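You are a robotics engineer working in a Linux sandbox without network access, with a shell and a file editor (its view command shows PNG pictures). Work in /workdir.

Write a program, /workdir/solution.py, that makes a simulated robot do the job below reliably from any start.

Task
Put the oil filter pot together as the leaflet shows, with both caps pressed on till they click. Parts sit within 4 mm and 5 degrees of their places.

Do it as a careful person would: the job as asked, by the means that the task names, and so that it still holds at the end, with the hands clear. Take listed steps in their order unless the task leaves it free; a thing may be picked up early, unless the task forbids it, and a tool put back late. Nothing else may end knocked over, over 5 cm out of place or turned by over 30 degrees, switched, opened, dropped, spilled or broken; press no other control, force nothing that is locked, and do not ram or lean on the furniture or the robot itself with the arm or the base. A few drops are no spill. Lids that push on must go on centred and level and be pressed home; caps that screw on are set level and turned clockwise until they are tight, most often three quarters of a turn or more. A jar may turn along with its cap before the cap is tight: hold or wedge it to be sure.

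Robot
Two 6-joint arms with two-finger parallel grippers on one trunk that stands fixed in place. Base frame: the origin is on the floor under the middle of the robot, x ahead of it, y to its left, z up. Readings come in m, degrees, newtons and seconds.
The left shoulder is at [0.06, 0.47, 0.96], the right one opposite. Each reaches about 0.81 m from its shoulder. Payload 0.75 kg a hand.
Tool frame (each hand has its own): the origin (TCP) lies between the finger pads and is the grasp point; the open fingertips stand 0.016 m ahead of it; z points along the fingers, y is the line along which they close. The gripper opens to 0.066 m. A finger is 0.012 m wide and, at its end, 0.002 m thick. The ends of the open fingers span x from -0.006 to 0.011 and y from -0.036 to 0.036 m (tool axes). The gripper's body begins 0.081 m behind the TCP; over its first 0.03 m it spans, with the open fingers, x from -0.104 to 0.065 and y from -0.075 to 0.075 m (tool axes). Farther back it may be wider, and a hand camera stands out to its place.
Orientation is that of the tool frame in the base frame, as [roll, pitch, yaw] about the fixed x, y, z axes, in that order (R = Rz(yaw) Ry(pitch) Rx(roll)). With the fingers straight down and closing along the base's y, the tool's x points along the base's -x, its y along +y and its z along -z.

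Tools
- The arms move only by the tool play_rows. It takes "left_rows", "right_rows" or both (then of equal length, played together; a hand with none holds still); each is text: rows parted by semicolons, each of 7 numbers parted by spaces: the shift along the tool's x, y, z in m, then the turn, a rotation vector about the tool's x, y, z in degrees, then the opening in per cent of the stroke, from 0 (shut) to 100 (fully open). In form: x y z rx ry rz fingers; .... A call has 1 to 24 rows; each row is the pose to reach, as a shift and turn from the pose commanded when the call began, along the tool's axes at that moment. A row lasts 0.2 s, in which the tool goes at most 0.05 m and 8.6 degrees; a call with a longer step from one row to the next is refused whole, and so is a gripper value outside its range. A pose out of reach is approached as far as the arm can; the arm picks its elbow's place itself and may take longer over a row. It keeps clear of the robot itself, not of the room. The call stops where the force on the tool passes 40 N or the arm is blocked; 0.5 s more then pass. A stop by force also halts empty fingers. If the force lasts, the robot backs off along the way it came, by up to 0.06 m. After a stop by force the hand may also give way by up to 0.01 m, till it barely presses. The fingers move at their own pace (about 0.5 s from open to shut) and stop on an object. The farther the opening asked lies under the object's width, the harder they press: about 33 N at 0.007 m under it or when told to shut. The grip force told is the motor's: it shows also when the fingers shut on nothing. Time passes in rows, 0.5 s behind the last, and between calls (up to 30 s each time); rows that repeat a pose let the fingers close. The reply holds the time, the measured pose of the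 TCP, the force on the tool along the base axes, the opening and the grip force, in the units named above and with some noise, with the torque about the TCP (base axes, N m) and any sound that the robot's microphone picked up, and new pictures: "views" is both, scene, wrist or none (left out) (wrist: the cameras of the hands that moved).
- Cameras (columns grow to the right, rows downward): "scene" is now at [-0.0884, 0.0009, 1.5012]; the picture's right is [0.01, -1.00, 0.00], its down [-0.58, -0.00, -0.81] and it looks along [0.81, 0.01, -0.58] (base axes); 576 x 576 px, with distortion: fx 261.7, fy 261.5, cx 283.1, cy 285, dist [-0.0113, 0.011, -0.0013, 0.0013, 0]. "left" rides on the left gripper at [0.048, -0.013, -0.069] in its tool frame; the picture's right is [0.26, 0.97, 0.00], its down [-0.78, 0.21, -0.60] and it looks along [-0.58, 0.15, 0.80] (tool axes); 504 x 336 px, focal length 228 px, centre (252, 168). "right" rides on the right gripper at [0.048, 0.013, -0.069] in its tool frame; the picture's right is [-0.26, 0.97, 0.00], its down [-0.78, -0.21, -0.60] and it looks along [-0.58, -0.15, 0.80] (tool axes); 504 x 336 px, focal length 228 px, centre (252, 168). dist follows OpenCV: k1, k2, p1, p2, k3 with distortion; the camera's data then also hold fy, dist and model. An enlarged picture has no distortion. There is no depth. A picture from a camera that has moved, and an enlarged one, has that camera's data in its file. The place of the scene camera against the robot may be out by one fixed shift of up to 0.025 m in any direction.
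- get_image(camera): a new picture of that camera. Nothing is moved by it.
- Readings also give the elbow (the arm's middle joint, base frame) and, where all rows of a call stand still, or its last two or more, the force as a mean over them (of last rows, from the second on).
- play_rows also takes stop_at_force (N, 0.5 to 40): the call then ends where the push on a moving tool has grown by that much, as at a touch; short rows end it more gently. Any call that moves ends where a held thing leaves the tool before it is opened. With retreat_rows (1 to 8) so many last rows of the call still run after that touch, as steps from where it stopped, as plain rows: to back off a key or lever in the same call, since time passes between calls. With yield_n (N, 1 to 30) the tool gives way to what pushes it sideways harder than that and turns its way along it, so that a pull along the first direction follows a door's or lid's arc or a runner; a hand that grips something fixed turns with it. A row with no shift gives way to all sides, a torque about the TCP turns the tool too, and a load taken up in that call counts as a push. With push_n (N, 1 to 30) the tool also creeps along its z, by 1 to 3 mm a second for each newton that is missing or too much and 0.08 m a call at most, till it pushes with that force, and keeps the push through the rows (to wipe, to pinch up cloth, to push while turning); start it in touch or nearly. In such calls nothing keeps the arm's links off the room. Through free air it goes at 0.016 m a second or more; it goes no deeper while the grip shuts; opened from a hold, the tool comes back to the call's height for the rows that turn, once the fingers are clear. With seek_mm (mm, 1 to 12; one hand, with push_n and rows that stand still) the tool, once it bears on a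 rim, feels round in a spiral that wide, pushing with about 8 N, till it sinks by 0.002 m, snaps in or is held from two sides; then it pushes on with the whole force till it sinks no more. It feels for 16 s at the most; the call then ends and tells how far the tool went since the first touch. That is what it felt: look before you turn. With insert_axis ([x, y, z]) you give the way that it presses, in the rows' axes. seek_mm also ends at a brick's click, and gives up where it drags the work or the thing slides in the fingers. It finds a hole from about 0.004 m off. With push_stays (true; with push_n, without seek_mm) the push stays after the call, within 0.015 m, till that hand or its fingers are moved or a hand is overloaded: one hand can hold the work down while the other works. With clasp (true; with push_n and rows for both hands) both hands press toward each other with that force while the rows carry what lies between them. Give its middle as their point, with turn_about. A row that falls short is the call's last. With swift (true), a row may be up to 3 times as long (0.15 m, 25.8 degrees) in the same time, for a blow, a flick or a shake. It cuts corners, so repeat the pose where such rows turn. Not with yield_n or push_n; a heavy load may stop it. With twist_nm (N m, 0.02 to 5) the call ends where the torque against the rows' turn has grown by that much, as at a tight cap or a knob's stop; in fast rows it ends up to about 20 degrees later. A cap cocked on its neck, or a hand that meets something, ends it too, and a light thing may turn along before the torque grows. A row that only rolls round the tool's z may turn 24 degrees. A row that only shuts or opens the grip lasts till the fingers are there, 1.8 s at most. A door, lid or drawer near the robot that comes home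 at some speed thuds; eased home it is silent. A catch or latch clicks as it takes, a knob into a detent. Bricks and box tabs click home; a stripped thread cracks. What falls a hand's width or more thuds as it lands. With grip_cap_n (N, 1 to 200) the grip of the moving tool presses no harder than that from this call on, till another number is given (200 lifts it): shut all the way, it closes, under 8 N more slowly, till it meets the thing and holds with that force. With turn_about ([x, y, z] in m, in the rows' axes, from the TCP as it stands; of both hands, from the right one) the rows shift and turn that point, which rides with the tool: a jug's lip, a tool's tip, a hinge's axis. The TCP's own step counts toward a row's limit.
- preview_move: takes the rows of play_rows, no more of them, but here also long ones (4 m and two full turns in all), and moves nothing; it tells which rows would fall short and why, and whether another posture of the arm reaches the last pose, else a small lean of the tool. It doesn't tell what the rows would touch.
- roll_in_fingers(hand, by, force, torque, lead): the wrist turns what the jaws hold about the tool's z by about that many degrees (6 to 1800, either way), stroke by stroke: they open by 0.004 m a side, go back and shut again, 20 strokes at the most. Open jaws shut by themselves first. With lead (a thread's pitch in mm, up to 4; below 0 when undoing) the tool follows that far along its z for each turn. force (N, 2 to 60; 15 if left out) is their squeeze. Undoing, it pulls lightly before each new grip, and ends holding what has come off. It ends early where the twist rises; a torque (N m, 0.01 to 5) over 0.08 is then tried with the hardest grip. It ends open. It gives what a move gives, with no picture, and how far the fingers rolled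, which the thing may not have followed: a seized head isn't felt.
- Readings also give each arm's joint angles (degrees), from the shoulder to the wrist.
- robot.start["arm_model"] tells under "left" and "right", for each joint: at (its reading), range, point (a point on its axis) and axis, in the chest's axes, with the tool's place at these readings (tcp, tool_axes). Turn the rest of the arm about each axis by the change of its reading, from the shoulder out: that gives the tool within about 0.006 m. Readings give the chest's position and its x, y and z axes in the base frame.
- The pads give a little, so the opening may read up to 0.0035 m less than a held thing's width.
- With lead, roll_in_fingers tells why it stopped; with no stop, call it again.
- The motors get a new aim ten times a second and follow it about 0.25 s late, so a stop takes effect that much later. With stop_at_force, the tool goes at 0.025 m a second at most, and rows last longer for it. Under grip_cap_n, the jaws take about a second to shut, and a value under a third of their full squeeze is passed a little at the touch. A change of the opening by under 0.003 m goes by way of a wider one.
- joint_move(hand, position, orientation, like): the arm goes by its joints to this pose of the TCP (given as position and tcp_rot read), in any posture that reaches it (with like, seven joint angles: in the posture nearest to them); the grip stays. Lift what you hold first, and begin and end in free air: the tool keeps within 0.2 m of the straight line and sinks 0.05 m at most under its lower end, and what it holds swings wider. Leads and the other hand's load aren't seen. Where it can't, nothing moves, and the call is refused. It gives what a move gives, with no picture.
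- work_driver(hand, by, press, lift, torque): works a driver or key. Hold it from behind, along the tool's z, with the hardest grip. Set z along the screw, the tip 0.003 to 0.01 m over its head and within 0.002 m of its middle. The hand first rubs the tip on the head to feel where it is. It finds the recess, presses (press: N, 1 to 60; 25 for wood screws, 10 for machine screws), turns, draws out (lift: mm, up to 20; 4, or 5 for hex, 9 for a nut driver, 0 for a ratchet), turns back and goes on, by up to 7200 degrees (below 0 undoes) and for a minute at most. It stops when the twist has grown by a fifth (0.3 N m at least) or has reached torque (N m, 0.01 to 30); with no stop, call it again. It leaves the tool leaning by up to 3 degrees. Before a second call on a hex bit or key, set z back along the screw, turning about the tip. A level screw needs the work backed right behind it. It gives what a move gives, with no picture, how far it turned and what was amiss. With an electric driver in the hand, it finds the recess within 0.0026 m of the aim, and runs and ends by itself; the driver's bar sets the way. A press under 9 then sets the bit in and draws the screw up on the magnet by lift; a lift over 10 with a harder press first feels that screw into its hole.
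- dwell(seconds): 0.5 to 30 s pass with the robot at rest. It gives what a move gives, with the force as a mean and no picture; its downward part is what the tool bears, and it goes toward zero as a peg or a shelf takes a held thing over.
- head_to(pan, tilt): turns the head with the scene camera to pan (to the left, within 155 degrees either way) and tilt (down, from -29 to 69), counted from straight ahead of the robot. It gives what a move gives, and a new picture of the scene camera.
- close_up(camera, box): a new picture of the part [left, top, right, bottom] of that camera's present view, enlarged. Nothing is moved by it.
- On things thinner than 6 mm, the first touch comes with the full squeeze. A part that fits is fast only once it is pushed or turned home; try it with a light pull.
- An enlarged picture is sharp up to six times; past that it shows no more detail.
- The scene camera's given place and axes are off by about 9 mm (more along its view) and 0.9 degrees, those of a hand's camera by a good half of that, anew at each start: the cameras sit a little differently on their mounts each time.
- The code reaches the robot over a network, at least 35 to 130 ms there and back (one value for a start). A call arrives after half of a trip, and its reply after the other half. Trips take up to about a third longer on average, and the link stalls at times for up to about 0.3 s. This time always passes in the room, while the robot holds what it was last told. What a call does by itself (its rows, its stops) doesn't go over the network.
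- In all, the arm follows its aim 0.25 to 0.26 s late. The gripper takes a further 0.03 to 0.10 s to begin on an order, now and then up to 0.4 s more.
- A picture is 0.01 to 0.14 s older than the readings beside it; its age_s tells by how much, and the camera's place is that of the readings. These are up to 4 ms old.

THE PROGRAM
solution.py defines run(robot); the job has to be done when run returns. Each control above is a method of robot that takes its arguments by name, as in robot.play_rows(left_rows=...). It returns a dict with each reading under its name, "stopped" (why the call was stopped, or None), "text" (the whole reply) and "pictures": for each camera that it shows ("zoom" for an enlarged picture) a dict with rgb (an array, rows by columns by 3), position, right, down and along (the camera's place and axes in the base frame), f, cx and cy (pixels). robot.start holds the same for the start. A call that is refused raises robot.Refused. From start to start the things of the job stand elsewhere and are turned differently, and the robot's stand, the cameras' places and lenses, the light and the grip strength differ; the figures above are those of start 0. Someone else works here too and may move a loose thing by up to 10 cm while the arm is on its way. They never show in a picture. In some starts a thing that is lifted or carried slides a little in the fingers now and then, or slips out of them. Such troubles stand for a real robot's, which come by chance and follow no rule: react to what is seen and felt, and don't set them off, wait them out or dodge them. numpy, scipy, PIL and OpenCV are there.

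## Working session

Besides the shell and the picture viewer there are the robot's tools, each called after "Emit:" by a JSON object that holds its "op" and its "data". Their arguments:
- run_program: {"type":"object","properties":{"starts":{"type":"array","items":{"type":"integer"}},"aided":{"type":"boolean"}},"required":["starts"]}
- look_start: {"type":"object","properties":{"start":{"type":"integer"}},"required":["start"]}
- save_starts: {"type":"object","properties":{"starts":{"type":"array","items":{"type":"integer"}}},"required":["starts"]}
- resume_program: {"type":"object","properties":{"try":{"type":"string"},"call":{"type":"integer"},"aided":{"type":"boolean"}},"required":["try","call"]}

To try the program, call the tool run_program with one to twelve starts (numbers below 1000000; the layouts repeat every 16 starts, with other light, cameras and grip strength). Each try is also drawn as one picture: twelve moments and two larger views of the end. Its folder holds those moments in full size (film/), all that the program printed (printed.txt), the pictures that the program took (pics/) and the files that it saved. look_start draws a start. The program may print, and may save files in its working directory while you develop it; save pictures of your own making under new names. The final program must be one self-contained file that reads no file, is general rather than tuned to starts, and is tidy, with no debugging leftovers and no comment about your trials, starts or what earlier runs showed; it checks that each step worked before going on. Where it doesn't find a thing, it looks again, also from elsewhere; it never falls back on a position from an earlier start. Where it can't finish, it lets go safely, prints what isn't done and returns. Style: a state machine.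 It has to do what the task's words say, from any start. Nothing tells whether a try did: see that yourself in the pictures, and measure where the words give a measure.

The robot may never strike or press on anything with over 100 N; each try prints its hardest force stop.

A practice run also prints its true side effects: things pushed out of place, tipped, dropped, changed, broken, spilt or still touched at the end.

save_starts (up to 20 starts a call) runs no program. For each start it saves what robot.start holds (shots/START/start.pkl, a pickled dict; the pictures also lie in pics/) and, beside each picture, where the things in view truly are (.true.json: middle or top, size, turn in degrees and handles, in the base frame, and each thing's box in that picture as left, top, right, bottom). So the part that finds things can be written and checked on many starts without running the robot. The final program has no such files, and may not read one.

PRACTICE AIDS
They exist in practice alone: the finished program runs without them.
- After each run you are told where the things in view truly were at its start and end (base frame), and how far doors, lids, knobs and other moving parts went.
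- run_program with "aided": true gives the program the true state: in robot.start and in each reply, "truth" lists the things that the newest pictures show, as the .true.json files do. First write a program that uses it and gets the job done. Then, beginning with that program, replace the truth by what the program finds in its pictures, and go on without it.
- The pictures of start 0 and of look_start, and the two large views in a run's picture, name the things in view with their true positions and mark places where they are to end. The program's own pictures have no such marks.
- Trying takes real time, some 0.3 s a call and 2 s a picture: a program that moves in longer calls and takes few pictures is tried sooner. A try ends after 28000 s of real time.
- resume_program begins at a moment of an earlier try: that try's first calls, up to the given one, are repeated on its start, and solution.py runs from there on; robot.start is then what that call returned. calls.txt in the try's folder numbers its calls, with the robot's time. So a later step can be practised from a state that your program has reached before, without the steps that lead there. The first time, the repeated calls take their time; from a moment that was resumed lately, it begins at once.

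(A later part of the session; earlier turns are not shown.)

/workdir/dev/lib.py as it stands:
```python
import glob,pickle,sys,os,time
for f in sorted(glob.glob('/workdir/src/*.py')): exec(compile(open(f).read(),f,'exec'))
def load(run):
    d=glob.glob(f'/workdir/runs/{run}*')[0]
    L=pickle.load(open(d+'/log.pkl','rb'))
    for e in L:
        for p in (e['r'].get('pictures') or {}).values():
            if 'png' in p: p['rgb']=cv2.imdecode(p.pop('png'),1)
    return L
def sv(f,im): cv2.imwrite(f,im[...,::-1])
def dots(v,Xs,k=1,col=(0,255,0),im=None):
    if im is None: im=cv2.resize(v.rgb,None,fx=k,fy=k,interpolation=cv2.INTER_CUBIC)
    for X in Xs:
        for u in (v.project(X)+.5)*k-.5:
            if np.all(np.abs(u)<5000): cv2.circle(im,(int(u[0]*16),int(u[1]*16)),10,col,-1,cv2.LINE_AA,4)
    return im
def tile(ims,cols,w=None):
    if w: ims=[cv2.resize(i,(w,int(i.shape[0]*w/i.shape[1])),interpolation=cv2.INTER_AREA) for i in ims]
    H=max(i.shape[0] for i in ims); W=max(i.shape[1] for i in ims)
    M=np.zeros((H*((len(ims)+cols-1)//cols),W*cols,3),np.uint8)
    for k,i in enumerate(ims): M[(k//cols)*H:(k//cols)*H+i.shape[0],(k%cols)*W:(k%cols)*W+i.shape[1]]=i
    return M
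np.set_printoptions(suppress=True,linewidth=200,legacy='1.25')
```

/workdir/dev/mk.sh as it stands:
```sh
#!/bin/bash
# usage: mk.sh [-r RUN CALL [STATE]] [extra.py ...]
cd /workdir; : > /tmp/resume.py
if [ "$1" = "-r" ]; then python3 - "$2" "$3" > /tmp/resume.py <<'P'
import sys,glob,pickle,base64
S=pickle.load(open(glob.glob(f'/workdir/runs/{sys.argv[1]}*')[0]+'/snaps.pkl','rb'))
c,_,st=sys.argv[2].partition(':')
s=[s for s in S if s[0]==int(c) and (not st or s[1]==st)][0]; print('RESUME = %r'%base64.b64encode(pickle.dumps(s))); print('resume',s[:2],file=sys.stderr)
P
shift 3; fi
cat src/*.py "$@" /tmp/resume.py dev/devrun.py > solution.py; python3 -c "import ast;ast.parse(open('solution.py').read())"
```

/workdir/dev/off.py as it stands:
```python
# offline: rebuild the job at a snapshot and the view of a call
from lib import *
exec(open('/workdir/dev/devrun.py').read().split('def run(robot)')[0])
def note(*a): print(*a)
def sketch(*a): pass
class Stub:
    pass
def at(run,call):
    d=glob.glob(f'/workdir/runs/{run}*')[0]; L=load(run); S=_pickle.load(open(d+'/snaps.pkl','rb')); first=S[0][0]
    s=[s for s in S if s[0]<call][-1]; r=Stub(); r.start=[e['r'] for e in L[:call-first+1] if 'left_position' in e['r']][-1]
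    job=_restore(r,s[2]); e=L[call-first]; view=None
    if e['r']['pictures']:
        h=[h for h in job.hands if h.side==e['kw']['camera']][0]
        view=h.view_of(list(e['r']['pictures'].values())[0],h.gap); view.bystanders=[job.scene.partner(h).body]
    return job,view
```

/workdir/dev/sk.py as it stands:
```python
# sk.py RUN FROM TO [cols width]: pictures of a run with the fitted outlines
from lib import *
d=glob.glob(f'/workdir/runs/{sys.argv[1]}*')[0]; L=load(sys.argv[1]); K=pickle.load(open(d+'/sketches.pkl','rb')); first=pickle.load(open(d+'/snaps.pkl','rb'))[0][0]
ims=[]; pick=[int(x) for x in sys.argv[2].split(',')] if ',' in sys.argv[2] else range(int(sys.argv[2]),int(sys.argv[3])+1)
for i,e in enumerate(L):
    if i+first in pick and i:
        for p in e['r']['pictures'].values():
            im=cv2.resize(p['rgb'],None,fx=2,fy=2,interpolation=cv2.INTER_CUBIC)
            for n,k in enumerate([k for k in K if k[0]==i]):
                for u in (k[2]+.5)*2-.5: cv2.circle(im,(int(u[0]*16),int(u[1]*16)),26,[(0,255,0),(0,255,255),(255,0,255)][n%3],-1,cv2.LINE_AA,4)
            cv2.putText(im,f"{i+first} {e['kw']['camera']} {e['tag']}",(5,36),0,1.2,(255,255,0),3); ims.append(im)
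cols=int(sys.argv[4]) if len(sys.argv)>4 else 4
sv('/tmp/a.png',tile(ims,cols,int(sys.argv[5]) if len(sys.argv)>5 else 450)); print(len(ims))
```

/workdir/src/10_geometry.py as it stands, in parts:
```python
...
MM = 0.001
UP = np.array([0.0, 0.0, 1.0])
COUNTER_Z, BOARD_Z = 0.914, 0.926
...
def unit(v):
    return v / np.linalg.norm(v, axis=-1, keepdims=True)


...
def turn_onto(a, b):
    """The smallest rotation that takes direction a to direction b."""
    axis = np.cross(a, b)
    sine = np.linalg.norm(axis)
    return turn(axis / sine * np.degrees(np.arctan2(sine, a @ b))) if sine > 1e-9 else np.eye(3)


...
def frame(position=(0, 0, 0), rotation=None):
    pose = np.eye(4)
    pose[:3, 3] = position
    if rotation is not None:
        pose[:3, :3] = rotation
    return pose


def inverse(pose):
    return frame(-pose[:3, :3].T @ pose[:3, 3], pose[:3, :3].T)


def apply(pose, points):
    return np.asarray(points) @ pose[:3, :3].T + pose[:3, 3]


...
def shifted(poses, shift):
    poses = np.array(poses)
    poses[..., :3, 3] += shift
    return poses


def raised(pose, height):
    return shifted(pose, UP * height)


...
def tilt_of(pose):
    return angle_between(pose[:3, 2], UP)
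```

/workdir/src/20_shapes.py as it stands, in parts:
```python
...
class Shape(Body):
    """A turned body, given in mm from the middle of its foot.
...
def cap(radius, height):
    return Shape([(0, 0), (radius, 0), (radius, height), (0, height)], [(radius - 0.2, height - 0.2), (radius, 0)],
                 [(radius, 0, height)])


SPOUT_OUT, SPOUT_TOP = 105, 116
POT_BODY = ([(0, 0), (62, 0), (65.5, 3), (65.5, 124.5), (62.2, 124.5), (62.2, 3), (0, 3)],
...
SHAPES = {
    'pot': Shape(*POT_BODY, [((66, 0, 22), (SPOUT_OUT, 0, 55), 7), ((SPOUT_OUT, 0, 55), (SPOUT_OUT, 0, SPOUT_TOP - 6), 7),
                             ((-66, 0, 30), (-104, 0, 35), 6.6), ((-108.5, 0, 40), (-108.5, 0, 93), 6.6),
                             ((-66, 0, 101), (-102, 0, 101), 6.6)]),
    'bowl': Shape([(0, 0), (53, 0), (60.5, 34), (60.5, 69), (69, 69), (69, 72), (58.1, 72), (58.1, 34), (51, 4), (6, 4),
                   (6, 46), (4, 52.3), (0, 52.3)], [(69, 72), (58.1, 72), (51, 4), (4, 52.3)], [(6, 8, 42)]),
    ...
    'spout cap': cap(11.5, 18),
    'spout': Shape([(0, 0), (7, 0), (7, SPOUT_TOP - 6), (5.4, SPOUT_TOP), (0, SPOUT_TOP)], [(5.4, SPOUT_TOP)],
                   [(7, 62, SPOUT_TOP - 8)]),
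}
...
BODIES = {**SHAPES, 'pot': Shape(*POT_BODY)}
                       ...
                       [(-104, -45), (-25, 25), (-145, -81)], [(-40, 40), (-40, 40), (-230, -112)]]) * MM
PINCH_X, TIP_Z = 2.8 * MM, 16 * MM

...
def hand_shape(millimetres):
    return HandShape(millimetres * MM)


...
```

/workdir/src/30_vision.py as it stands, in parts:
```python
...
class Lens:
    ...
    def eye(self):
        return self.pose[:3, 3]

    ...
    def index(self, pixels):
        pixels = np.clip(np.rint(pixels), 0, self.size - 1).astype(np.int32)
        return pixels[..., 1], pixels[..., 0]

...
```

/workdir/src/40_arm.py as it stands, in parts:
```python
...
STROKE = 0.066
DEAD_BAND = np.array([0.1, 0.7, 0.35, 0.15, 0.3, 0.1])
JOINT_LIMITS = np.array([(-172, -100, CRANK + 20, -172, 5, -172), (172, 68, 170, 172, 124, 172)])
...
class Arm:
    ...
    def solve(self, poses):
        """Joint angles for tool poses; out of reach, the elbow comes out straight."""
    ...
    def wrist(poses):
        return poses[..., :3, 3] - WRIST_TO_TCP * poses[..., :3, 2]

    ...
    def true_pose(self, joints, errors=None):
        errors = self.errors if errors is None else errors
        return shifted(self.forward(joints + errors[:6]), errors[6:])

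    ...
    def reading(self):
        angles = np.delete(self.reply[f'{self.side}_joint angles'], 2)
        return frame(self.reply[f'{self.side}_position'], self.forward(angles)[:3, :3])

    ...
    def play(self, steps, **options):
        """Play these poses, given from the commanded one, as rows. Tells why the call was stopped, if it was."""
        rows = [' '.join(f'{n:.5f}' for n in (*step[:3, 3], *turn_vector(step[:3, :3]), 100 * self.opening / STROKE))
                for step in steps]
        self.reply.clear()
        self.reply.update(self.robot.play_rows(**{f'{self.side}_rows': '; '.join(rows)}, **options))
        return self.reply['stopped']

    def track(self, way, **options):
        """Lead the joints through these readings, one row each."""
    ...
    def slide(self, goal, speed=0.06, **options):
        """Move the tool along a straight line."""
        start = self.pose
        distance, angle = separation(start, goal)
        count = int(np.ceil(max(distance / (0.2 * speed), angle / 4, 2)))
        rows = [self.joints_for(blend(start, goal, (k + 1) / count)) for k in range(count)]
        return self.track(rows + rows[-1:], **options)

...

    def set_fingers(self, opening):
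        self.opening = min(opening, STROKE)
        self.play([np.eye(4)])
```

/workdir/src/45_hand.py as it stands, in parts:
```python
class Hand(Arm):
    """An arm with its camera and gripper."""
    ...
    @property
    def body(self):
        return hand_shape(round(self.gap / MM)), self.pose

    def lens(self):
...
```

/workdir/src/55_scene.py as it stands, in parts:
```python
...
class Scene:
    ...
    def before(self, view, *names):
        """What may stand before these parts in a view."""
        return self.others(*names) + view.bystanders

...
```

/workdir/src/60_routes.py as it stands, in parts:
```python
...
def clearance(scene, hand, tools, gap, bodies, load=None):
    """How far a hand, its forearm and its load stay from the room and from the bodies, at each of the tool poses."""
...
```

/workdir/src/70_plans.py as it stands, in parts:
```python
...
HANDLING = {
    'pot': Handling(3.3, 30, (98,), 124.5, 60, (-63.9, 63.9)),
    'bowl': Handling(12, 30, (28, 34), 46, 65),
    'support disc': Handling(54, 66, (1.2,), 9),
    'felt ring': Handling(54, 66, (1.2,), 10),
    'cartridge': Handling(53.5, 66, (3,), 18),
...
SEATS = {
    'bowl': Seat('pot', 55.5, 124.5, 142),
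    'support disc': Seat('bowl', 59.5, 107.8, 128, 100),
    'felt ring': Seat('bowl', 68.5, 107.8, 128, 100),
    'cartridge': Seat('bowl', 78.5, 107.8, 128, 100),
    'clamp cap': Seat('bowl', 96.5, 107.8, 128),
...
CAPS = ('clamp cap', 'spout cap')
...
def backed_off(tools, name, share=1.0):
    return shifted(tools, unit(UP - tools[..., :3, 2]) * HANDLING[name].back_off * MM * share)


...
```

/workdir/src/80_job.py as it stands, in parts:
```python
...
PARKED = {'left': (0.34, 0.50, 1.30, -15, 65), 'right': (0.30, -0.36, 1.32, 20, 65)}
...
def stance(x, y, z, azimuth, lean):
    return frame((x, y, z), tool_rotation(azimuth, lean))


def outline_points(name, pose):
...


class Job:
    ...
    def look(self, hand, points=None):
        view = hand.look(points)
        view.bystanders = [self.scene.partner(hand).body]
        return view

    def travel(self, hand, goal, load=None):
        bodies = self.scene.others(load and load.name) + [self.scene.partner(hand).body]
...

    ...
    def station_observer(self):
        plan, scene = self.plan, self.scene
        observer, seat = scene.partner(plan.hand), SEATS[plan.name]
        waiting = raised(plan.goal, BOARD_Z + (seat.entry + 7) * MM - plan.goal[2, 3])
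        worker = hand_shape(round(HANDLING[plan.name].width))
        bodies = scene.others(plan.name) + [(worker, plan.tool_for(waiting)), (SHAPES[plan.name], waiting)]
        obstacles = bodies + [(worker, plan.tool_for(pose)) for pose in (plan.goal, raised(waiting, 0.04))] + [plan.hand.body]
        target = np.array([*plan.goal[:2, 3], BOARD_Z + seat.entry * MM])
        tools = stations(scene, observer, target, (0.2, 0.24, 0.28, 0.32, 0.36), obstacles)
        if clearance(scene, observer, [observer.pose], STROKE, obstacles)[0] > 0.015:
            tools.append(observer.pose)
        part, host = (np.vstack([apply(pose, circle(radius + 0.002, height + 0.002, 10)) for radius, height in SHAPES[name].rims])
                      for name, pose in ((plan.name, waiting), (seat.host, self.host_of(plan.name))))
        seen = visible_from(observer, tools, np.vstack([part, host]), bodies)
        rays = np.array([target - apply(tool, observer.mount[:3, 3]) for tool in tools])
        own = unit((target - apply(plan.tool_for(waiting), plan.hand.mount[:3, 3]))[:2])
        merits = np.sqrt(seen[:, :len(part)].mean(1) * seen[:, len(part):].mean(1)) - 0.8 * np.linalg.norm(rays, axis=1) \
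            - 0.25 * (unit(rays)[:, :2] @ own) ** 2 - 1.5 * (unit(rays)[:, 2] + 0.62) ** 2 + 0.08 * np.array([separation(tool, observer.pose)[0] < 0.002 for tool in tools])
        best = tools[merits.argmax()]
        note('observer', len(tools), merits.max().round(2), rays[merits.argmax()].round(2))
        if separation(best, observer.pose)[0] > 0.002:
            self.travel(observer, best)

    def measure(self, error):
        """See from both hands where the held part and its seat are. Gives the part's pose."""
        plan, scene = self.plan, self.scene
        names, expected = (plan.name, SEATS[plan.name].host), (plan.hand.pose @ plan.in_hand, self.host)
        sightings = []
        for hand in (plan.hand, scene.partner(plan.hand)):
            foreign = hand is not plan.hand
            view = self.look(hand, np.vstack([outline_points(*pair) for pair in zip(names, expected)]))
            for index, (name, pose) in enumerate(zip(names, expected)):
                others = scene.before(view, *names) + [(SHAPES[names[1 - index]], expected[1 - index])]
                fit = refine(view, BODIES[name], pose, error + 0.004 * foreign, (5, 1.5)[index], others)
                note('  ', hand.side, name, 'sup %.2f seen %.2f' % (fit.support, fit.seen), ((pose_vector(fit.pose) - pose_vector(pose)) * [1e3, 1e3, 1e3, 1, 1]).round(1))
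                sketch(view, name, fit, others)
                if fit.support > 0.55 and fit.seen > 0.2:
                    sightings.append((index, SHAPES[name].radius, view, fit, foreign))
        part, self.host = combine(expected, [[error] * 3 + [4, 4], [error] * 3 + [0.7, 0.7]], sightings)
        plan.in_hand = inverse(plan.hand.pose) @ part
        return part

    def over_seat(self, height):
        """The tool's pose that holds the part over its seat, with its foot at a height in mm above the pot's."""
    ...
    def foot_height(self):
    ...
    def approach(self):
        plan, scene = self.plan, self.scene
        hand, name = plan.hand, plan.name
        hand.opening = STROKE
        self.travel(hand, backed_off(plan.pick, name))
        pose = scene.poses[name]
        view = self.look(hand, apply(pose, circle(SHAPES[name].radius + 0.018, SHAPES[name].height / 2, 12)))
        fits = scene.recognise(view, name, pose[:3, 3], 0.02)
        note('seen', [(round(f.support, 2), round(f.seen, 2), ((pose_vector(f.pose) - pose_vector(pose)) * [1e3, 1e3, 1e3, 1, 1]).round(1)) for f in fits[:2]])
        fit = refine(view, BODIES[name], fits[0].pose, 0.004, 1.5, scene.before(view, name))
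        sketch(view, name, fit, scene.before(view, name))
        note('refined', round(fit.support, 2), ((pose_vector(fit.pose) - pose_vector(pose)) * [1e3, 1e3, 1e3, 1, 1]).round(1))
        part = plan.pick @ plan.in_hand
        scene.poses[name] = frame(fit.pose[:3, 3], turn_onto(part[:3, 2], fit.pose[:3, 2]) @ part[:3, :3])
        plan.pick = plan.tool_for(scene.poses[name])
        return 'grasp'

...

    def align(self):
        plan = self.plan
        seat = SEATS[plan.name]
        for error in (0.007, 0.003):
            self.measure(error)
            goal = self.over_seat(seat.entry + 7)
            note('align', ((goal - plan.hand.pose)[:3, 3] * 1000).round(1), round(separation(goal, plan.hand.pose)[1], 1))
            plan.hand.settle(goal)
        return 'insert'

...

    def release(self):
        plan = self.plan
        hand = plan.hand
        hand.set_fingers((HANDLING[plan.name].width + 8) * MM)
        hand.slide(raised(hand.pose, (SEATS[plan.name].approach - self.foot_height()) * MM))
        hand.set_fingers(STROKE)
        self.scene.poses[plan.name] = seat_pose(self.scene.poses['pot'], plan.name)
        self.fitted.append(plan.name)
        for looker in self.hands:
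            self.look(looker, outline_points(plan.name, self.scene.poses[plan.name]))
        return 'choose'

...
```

View /tmp/a.png

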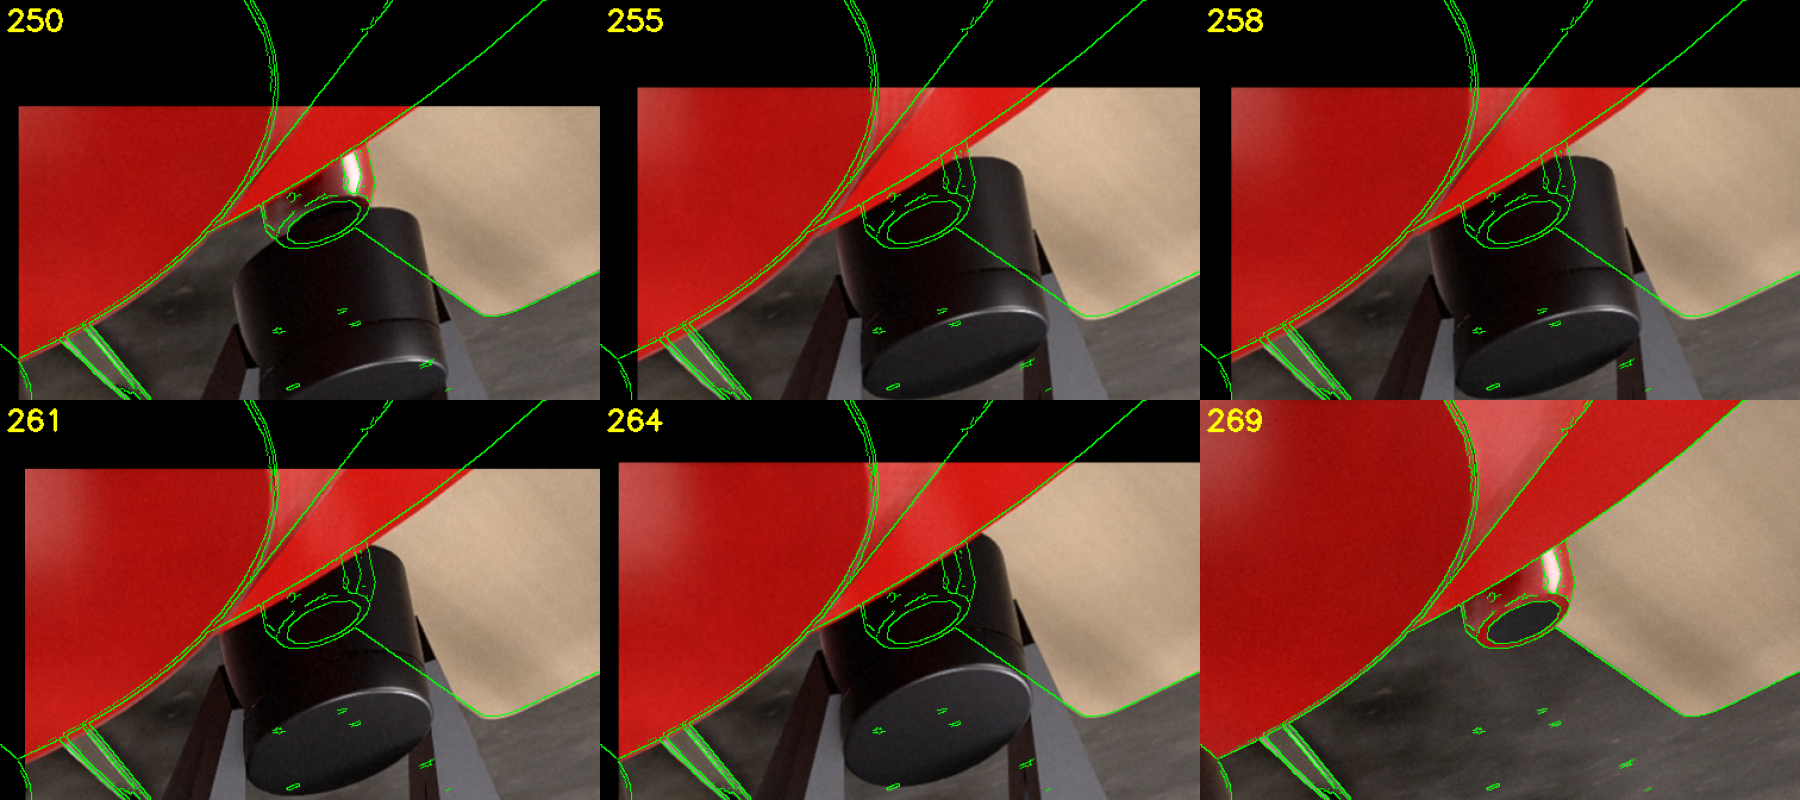

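```bash
cd /workdir && grep -n "^def run" runs/012_start3/solution.py && awk '/^def run\(robot\)/{c++} c==1' runs/012_start3/solution.py | head -40 | cut -c1-200; tail -30 runs/012_start3/printed.txt | cut -c1-200
```

```text
950:def run(robot):
984:def run(robot):
def run(robot):
    L = Hand(robot, 'left'); rng = np.random.default_rng(1)
    B = np.array([.1, .7, .35, .15, .3, .1])
    for P in (frame((0.46, 0.08, 1.1), tool_rotation(-45, 25)), frame((0.42, 0.3, 1.03), tool_rotation(-20, 10))):
      L.band = B; L.swing([L.joints_for(P)])
      for name, band, hold, drop in (('plain', 0 * B, 0, 0), ('comp', B, 0, 0), ('comp hold', B, 2, 0), ('funnel', B, 0, 0.0025), ('funnel hold', B, 2, 0.0025), ('plain funnel', 0 * B, 2, 0.0025)):
        E = []; robot.tag = name
        for k in range(4):
            L.band = band
            G = shifted(P, rng.uniform(-1, 1, 3) * 0.004 + UP * 5 * drop); out = []
            for i in range(5):
                G = raised(G, -drop); q = L.joints_for(G)
                L.track([(L.joints + q) / 2] + [q] * (1 + hold)); e = (L.pose - G)[:3, 3] * 1000; out.append((np.hypot(*e[:2]), e[2]))
            E.append(out)
        E = np.sqrt((np.array(E) ** 2).mean(0))
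        print(name, 'xy', E[:, 0].round(1), 'z', E[:, 1].round(1))


# ---- development wrapper (not part of the final program)
import pickle as _pickle
class Recorder:
    def __init__(s, robot):
        s._r = robot; s.start = robot.start; s.Refused = robot.Refused; s.log = []; s.truth = {}; s.tag = None
        s._note('start', {}, robot.start)
    def _note(s, name, kw, r):
        for t in r.get('truth') or []: s.truth[t['name']] = t
        r = dict(r); r['pictures'] = {c: {**{k: v for k, v in p.items() if k != 'rgb'}, 'png': cv2.imencode('.png', p['rgb'])[1]} for c, p in (r.get('pictures') or {}).items()}
        s.log.append(dict(name=name, kw=kw, r=r, tag=s.tag))
    def __getattr__(s, name):
        def call(**kw):
            r = getattr(s._r, name)(**kw); s._note(name, kw, r); return r
        return call
    def save(s): _pickle.dump(s.log, open('log.pkl', 'wb'))
_run = run
plain xy [4.3 0.7 0.9 1.8 1. ] z [8.5 1.8 1.3 4.  4.3]
comp xy [1.7 1.7 1.8 1.5 1. ] z [4.6 1.8 0.3 2.1 1.8]
comp hold xy [1.1 1.8 2.3 2.1 1.2] z [1.2 0.9 1.4 1.7 1. ]
funnel xy [1.7 1.7 1.6 1.2 1.7] z [2.1 1.3 1.3 0.9 1.7]
funnel hold xy [2.3 1.9 0.9 1.3 0.8] z [1.7 2.6 2.3 1.4 0.5]
plain funnel xy [2.9 1.7 1.2 1.2 0.7] z [6.  5.4 5.4 4.4 1.5]
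plain xy [3.3 1.1 2.  2.6 1.5] z [5.6 3.5 3.2 2.6 1.9]
comp xy [2.7 1.5 0.8 1.1 1.6] z [1.4 1.5 1.5 1.9 2.4]
comp hold xy [1.2 1.1 1.7 1.4 0.9] z [2.4 0.9 1.1 1.1 1.4]
funnel xy [1.9 1.5 1.1 0.9 0.8] z [2.1 1.2 1.5 1.3 1.2]
funnel hold xy [2.3 1.8 0.5 1.3 1. ] z [1.  1.6 1.9 1.5 1.3]
plain funnel xy [2.8 0.9 1.6 2.3 0.7] z [5.5 1.4 2.8 3.1 1.2]
```

```bash
cd /workdir && python3 - <<'E'
def sub(f,a,b):
    s=open(f).read(); assert a in s,(f,a); open(f,'w').write(s.replace(a,b,1))
sub('src/20_shapes.py','SPOUT_OUT, SPOUT_TOP = 105, 116','SPOUT_OUT, SPOUT_TOP = 105.5, 117')
sub('src/20_shapes.py','''Shape([(0, 0), (7, 0), (7, SPOUT_TOP - 6), (5.4, SPOUT_TOP), (0, SPOUT_TOP)], [(5.4, SPOUT_TOP)],
                   [(7, 62, SPOUT_TOP - 8)]),''','''Shape([(0, 0), (7, 0), (7, SPOUT_TOP - 3), (5.75, SPOUT_TOP), (0, SPOUT_TOP)],
                   [(5.75, SPOUT_TOP), (4.52, SPOUT_TOP)], [(6.9, 85, SPOUT_TOP - 4)], ripple=0.2),''')
sub('src/20_shapes.py',"PINCH_X, TIP_Z =","FOREARM_SHAPE = cap(42, 300)\nPINCH_X, TIP_Z =")
sub('src/45_hand.py','''    def body(self):
        return hand_shape(round(self.gap / MM)), self.pose
''','''    def bodies(self):
        pose = self.pose
        elbow = self.elbow(pose)
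        return [(hand_shape(round(self.gap / MM)), pose),
                (FOREARM_SHAPE, frame(elbow, turn_onto(UP, unit(self.wrist(pose) - elbow))))]
''')
sub('src/40_arm.py','0.35, 0.15, 0.3, 0.1]','0.3, 0.15, 0.18, 0.1]')
sub('src/40_arm.py','''    def set_fingers(''','''    def nudge(self, point, shift):
        """Shift a point that rides with the tool sideways by the wrist's joints alone, which stick the least."""
        joints, on_tool, steps = self.joints, apply(inverse(self.pose), point), np.eye(6)[3:5]
        effect = np.array([apply(self.true_pose(joints + step), on_tool) - point for step in steps])[:, :2]
        change = np.linalg.solve(effect @ effect.T + (0.7 * MM) ** 2 * np.eye(2), effect @ shift[:2]) @ steps
        return self.track([joints + change / 2] + [joints + change] * 2)

    def push(self, direction, force, seconds):
        """Press in a direction with some force."""
        axis = [float(n) for n in direction @ self.pose[:3, :3]]
        return self.play([np.eye(4)] * int(seconds / 0.2), push_n=force, insert_axis=axis)

    def set_fingers(''')
f='src/80_job.py'; s=open(f).read()
s=s.replace('[self.scene.partner(hand).body]','self.scene.partner(hand).bodies').replace('[plan.hand.body]','plan.hand.bodies')
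s=s.replace("""others = scene.before(view, *names) + [(SHAPES[names[1 - index]], expected[1 - index])]""","""others = scene.before(view, *names, 'pot') + [(SHAPES[names[1 - index]], expected[1 - index])]
                others += [(BODIES['pot'], scene.poses['pot'])] * ('pot' not in names)""")
s=s.replace("""        hand.opening = STROKE
        self.travel(hand, backed""","""        hand.opening = STROKE
        partner = scene.partner(hand)
        if clearance(scene, hand, [backed_off(plan.pick, name), backed_off(plan.pick, name, 2)], STROKE, partner.bodies).min() < 0.02:
            self.travel(partner, stance(*PARKED[partner.side]))
        self.travel(hand, backed""")
a=s.index('    def align(self)'); b=s.index('    def release(self)')
s=s[:a]+'''    def offset(self):
        part = self.plan.hand.pose @ self.plan.in_hand
        return part[:3, 3], apply(self.host, UP * apply(inverse(self.host), part[:3, 3])[2]) - part[:3, 3]

    def align(self):
        plan = self.plan
        hand, seat = plan.hand, SEATS[plan.name]
        self.measure(0.007)
        note('align', (self.offset()[1] * 1000).round(1), round(self.foot_height(), 1))
        for height in (12, 6):
            hand.slide(self.over_seat(seat.entry + height))
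            note('slid', (self.offset()[1] * 1000).round(1), round(self.foot_height(), 1))
        self.measure(0.003)
        note('align', (self.offset()[1] * 1000).round(1), round(self.foot_height(), 1))
        for _ in range(5):
            foot, shift = self.offset()
            if np.linalg.norm(shift) < 0.5 * MM:
                break
            hand.nudge(foot, 0.85 * shift)
            note('nudged', (self.offset()[1] * 1000).round(1), round(self.foot_height(), 1))
        return 'insert'

    def insert(self):
        plan = self.plan
        hand, seat = plan.hand, SEATS[plan.name]
        depth = (plan.goal[2, 3] - BOARD_Z) / MM if seat.release else seat.home - 5
        for _ in range(2):
            stopped = hand.slide(shifted(hand.pose, self.offset()[1] + self.host[:3, 2] * (depth - self.foot_height()) * MM), 0.02, stop_at_force=7)
            note('inserted', bool(stopped), round(self.foot_height(), 1), depth, hand.force, hand.reply.get('heard'), (self.offset()[1] * 1000).round(1))
            if not stopped or self.foot_height() < seat.home + 3:
                break
        if self.foot_height() > seat.entry - 2.5 and getattr(self, 'tries', 0) < 3:
            self.tries = getattr(self, 'tries', 0) + 1
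            hand.slide(self.over_seat(seat.approach))
            return 'align'
        return 'press' if plan.name in CAPS else 'release'

    def pushes(self, forces):
        hand = self.plan.hand
        extra = lambda: [l for l in hand.reply['text'].split('\\n') if not l.startswith(('time_s', 'left_', 'right_', 'chest', 'head', 'left joints', 'right joints'))]
        if 'click' in hand.reply.get('heard', ''):
            return True
        for force in forces:
            hand.push(-UP, force, 1.6)
            note('push', force, round(self.foot_height(), 1), hand.force, (self.offset()[1] * 1000).round(1), extra())
            clicked = 'click' in str(hand.reply.get('heard', ''))
            if self.plan.name == 'spout cap':
                self.look(self.scene.partner(hand), outline_points(self.plan.name, hand.pose @ self.plan.in_hand))
            if clicked or self.foot_height() < SEATS[self.plan.name].home - 6:
                break
        hand.play([np.eye(4)] * 3)
        note('after', round(self.foot_height(), 1), hand.force, extra())
        return clicked

    def press(self):
        plan = self.plan
        hand = plan.hand
        if not self.pushes((8, 12, 16, 20, 25, 30)):
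            hand.set_fingers((HANDLING[plan.name].width + 8) * MM)
            note('opened', round(self.foot_height(), 1), hand.force)
            top = apply(self.host, UP * ((SEATS[plan.name].home - (55.5 if plan.name == 'clamp cap' else 0)) * MM + SHAPES[plan.name].height))
            tool = shifted(hand.pose, top - apply(hand.pose, (-0.002 if tilt_of(hand.pose) < 170 else PINCH_X, 0, TIP_Z)))
            hand.slide(raised(hand.pose, 0.03))
            hand.set_fingers(0)
            hand.slide(raised(tool, 0.012))
            hand.slide(raised(tool, 0.006))
            hand.slide(raised(tool, -0.002), 0.02, stop_at_force=7)
            plan.in_hand = inverse(tool) @ frame(top - UP * SHAPES[plan.name].height)
            self.pushes((8, 12, 16, 20, 25, 30))
            hand.slide(raised(hand.pose, 0.03))
        return 'release'

'''+s[b:]
s=s.replace("""        hand.set_fingers((HANDLING[plan.name].width + 8) * MM)
        hand.slide(raised(hand.pose, (SEATS""","""        hand.set_fingers((HANDLING[plan.name].width + 8) * MM)
        note('opened', round(self.foot_height(), 1), hand.force, hand.reply.get('heard'))
        hand.slide(raised(hand.pose, (SEATS""")
open(f,'w').write(s)
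sub('dev/off.py','[job.scene.partner(h).body]','job.scene.partner(h).bodies')
E
cd dev; cat > /tmp/t.py <<'E'
from off import *
job,v=at('015',247)
class Rb:
    def play_rows(s,**k): print(k); return {**job.hands[0].reply0,'stopped':None}
h=job.hands[0]; h.reply0=dict(h.reply); h.robot=Rb()
print(job.offset(), job.foot_height()); h.nudge(*job.offset()); h.push(-UP,8,.4)
print(clearance(job.scene,h,[h.pose],STROKE,job.hands[1].bodies))
E
cp /tmp/t.py t.py; python3 t.py; cd ..; dev/mk.sh -r 015 154:press
```

```text
(array([0.41178389, 0.21428399, 1.05702684]), array([-0.00095307,  0.00153641,  0.        ])) 131.02683554040667
{'left_rows': '0.00020 -0.00192 -0.00001 0.55227 0.05726 -0.04827 0.00000; 0.00074 -0.00264 -0.00002 0.75789 0.21164 -0.09710 0.00000; 0.00074 -0.00264 -0.00002 0.75789 0.21164 -0.09710 0.00000'}
{'left_rows': '0.00000 0.00000 0.00000 0.00000 0.00000 0.00000 0.00000; 0.00000 0.00000 0.00000 0.00000 0.00000 0.00000 0.00000', 'push_n': 8, 'insert_axis': [0.8227113340393715, 0.01582237139328639, 0.5682391339978713]}
[0.04]resume (154, 'press')
```

Emit:
{"op": "resume_program", "data": {"try": "015_start11", "call": 154}}

```text
start 11: the program crashed; ended at 364 s after 54 calls; force stops 0; side effects: none; picture: runs/016_start11/film.png
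truly, at the start (base frame, m): oil filter pot middle [0.403, 0.116, 0.988], turned -90.0 degrees; filter bowl middle [0.337, 0.531, 0.962], turned -3.0 degrees; support disc middle [0.428, 0.299, 0.93], turned 149.0 degrees; felt filter ring middle [0.438, 0.384, 0.931], turned -90.0 degrees; charcoal cartridge middle [0.338, 0.384, 0.935], turned -90.0 degrees; mesh strainer middle [0.387, -0.099, 0.941], turned -90.0 degrees; oil pot lid middle [0.386, -0.271, 0.951], turned -90.0 degrees; clamp cap middle [0.523, 0.408, 0.921], turned -98.0 degrees; spout cap middle [0.276, 0.296, 0.923], turned 2.0 degrees; oil pot leaflet middle [0.41, -0.628, 1.047], turned -87.0 degrees; oil pot board middle [0.388, 0.119, 0.92], turned -90.0 degrees; sheet of paper towel middle [0.605, -0.46, 0.914], its own corners [[0.53, -0.32, 0.914], [0.53, -0.6, 0.914], [0.68, -0.6, 0.914], [0.68, -0.32, 0.915]], 100% lying open; tongs middle [0.6, 0.245, 0.929], turned -86.0 degrees; deep fryer heat dial middle [0.698, -0.565, 1.004], turned to 270.0 degrees (shut 270.0, open 0.0); corner drawer middle [0.477, -0.609, 0.772], slid to 0.0 (shut 0.0, open 0.38)
truly, at the end (base frame, m): oil filter pot middle [0.404, 0.117, 0.988], turned -90.0 degrees; filter bowl middle [0.404, 0.12, 1.018], turned 157.0 degrees; charcoal cartridge middle [0.405, 0.12, 1.014], turned 25.0 degrees; mesh strainer middle [0.405, 0.12, 1.055], turned -172.0 degrees; oil pot lid middle [0.386, -0.271, 0.951], turned -90.0 degrees; clamp cap middle [0.404, 0.121, 1.032], turned -18.0 degrees; spout cap middle [0.276, 0.296, 0.923], turned 2.0 degrees; oil pot board middle [0.388, 0.119, 0.92], turned -90.0 degrees; tongs middle [0.6, 0.245, 0.929], turned -86.0 degrees; skimmer middle [0.59, -0.1,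 0.923], turned -92.0 degrees; middle drawer middle [0.477, -0.114, 0.772], slid to 0.0 (shut 0.0, open 0.38); sheet of paper towel middle [0.605, -0.46, 0.914], its own corners [[0.53, -0.32, 0.914], [0.53, -0.6, 0.914], [0.68, -0.6, 0.914], [0.68, -0.32, 0.915]], 100% lying open; oil pot leaflet middle [0.41, -0.628, 1.047], turned -87.0 degrees; raw fish steak middle [0.727, 0.013, 0.933], turned -65.0 degrees; ramekin middle [0.72, -0.25, 0.937], turned -90.0 degrees; raw fish steak middle [0.729, -0.05, 0.93], turned -18.0 degrees
truly, parts that move: deep fryer heat dial turns from 270 (shut) to 0 (open) degrees: 270 at the start, 270 to 270 on the way, 270 at the end; corner drawer slides from 0 (shut) to 380 (open) mm: 0 at the start, 0 to 0 on the way, 0 at the end; middle drawer slides from 0 (shut) to 380 (open) mm: 0 at the start, 0 to 0 on the way, 0 at the end; utensil drawer slides from 0 (shut) to 380 (open) mm: 0 at the start, 0 to 0 on the way, 0 at the end
Traceback (most recent call last):
  File "solution.py", line 1715, in run
    state = getattr(job, state)()
  File "solution.py", line 1521, in approach
    fit = refine(view, BODIES[name], fits[0].pose, 0.004, 1.5, scene.before(view, name))
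                                     ~~~~^^^
IndexError: list index out of range
```

```bash
cd /workdir; cat runs/016_start11/notes.txt | cut -c1-330 | head -70; cd dev; python3 sk.py 016 155 210 4 480
```

```text
154 == press 0s cpu 1
155 push 8 98.6 [ 4.  -5.5 10.5] [ 0.6  0.  -0. ] []
156 push 12 97.6 [ 5.  -4.6 14.7] [ 0.1 -0.3 -0. ] ['heard: snap']
157 push 16 97.6 [ 4.  -3.3 18.6] [ 0.  -0.2 -0. ] []
158 push 20 97.5 [ 3.1 -3.2 23.2] [-0.1  0.   0. ] []
159 push 25 97.2 [ 1.6 -2.8 28.8] [-0.2  0.1  0. ] []
160 push 30 91.9 [ 1.7 -2.8 34.9] [-0.5  0.6  0. ] []
161 after 92.0 [ 2.4 -2.6 34.3] []
162 opened 91.6 [ 1.3 -2.1 33.3]
168 push 8 83.4 [ 4.1 -4.2  8.5] [-1.3 -0.8  0. ] []
169 after 83.4 [ 2.8 -4.8  7.1] []
170 == release 120s cpu 1
171 opened 103.7 [-3.9  4.6 -2.7] None
175 == choose 126s cpu 1
175 PLAN strainer left True 3.0
175 == approach 128s cpu 3
175 travel right 1 6
176 travel left 3 6
178 seen [(0.92, 0.73, array([ 0.2, -2.4, -3.5, -0.2,  0.4]))]
178 refined 0.92 [ 0.2 -2.4 -3.5 -0.2  0.4]
178 == grasp 142s cpu 3
184 down None [ 0.1  0.2 -5.4] [  5.  -10.5   0.3]
185 gap 0.0126 [-0.2  0.3 -5.1]
186 lifted 0.0126 None
186 == carry 158s cpu 3
186 observer 2 0.01 [ 0.34  0.05 -0.11]
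186 travel right 2 6
187 travel left 3 3
189 == align 178s cpu 4
190    left strainer sup 0.85 seen 0.50 [0.2 0.7 0.6 0.1 0.2]
190    left bowl sup 0.00 seen 0.00 [0. 0. 0. 0. 0.]
191    right strainer sup 0.85 seen 0.84 [-0.9  5.   1.8  0.1  0.1]
191    right bowl sup 0.85 seen 0.67 [ 2.   6.   0.7 -0.   0.2]
191 align [ 2.7 -1.5 -0. ] 150.5
192 slid [-0.3 -0.3  0. ] 137.3
193 slid [-0.4  1.8 -0. ] 134.0
194    left strainer sup 0.86 seen 0.50 [-0.2 -0.1 -0.1  0.   0. ]
194    left bowl sup 0.00 seen 0.00 [0. 0. 0. 0. 0.]
195    right strainer sup 0.77 seen 0.81 [-0.1  4.5  1.2  0.1 -0.1]
195    right bowl sup 0.81 seen 0.53 [-1.7  3.9  1.4 -0.1 -0. ]
195 align [-1.7  1.4  0. ] 134.0
196 nudged [ 0.6 -0.1 -0. ] 133.6
197 nudged [ 0.4 -0.8  0. ] 133.8
198 nudged [ 0.2 -1.   0. ] 135.1
199 nudged [ 1.   0.8 -0. ] 136.4
200 nudged [-1.9  0.1  0. ] 135.5
200 == insert 201s cpu 6
201 inserted False 113.9 109 [ 6.9 -3.3  6.5] None [-1.4  0.2  0. ]
201 == release 207s cpu 6
202 opened 113.9 [-0.4 -0.8 -1.2] None
206 == choose 216s cpu 6
206 PLAN lid right True 6.7
206 == approach 216s cpu 6
206 travel right 1 6
208 seen []
208 Traceback (most recent call last):
  File "solution.py", line 1715, in run
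    state = getattr(job, state)()
  File "solution.py", line 1521, in approach
    fit = refine(view, BODIES[name], fits[0].pose, 0.004, 1.5, scene.before(view, name))
                                     ~~~~^^^
IndexError: list index out of range

10
```

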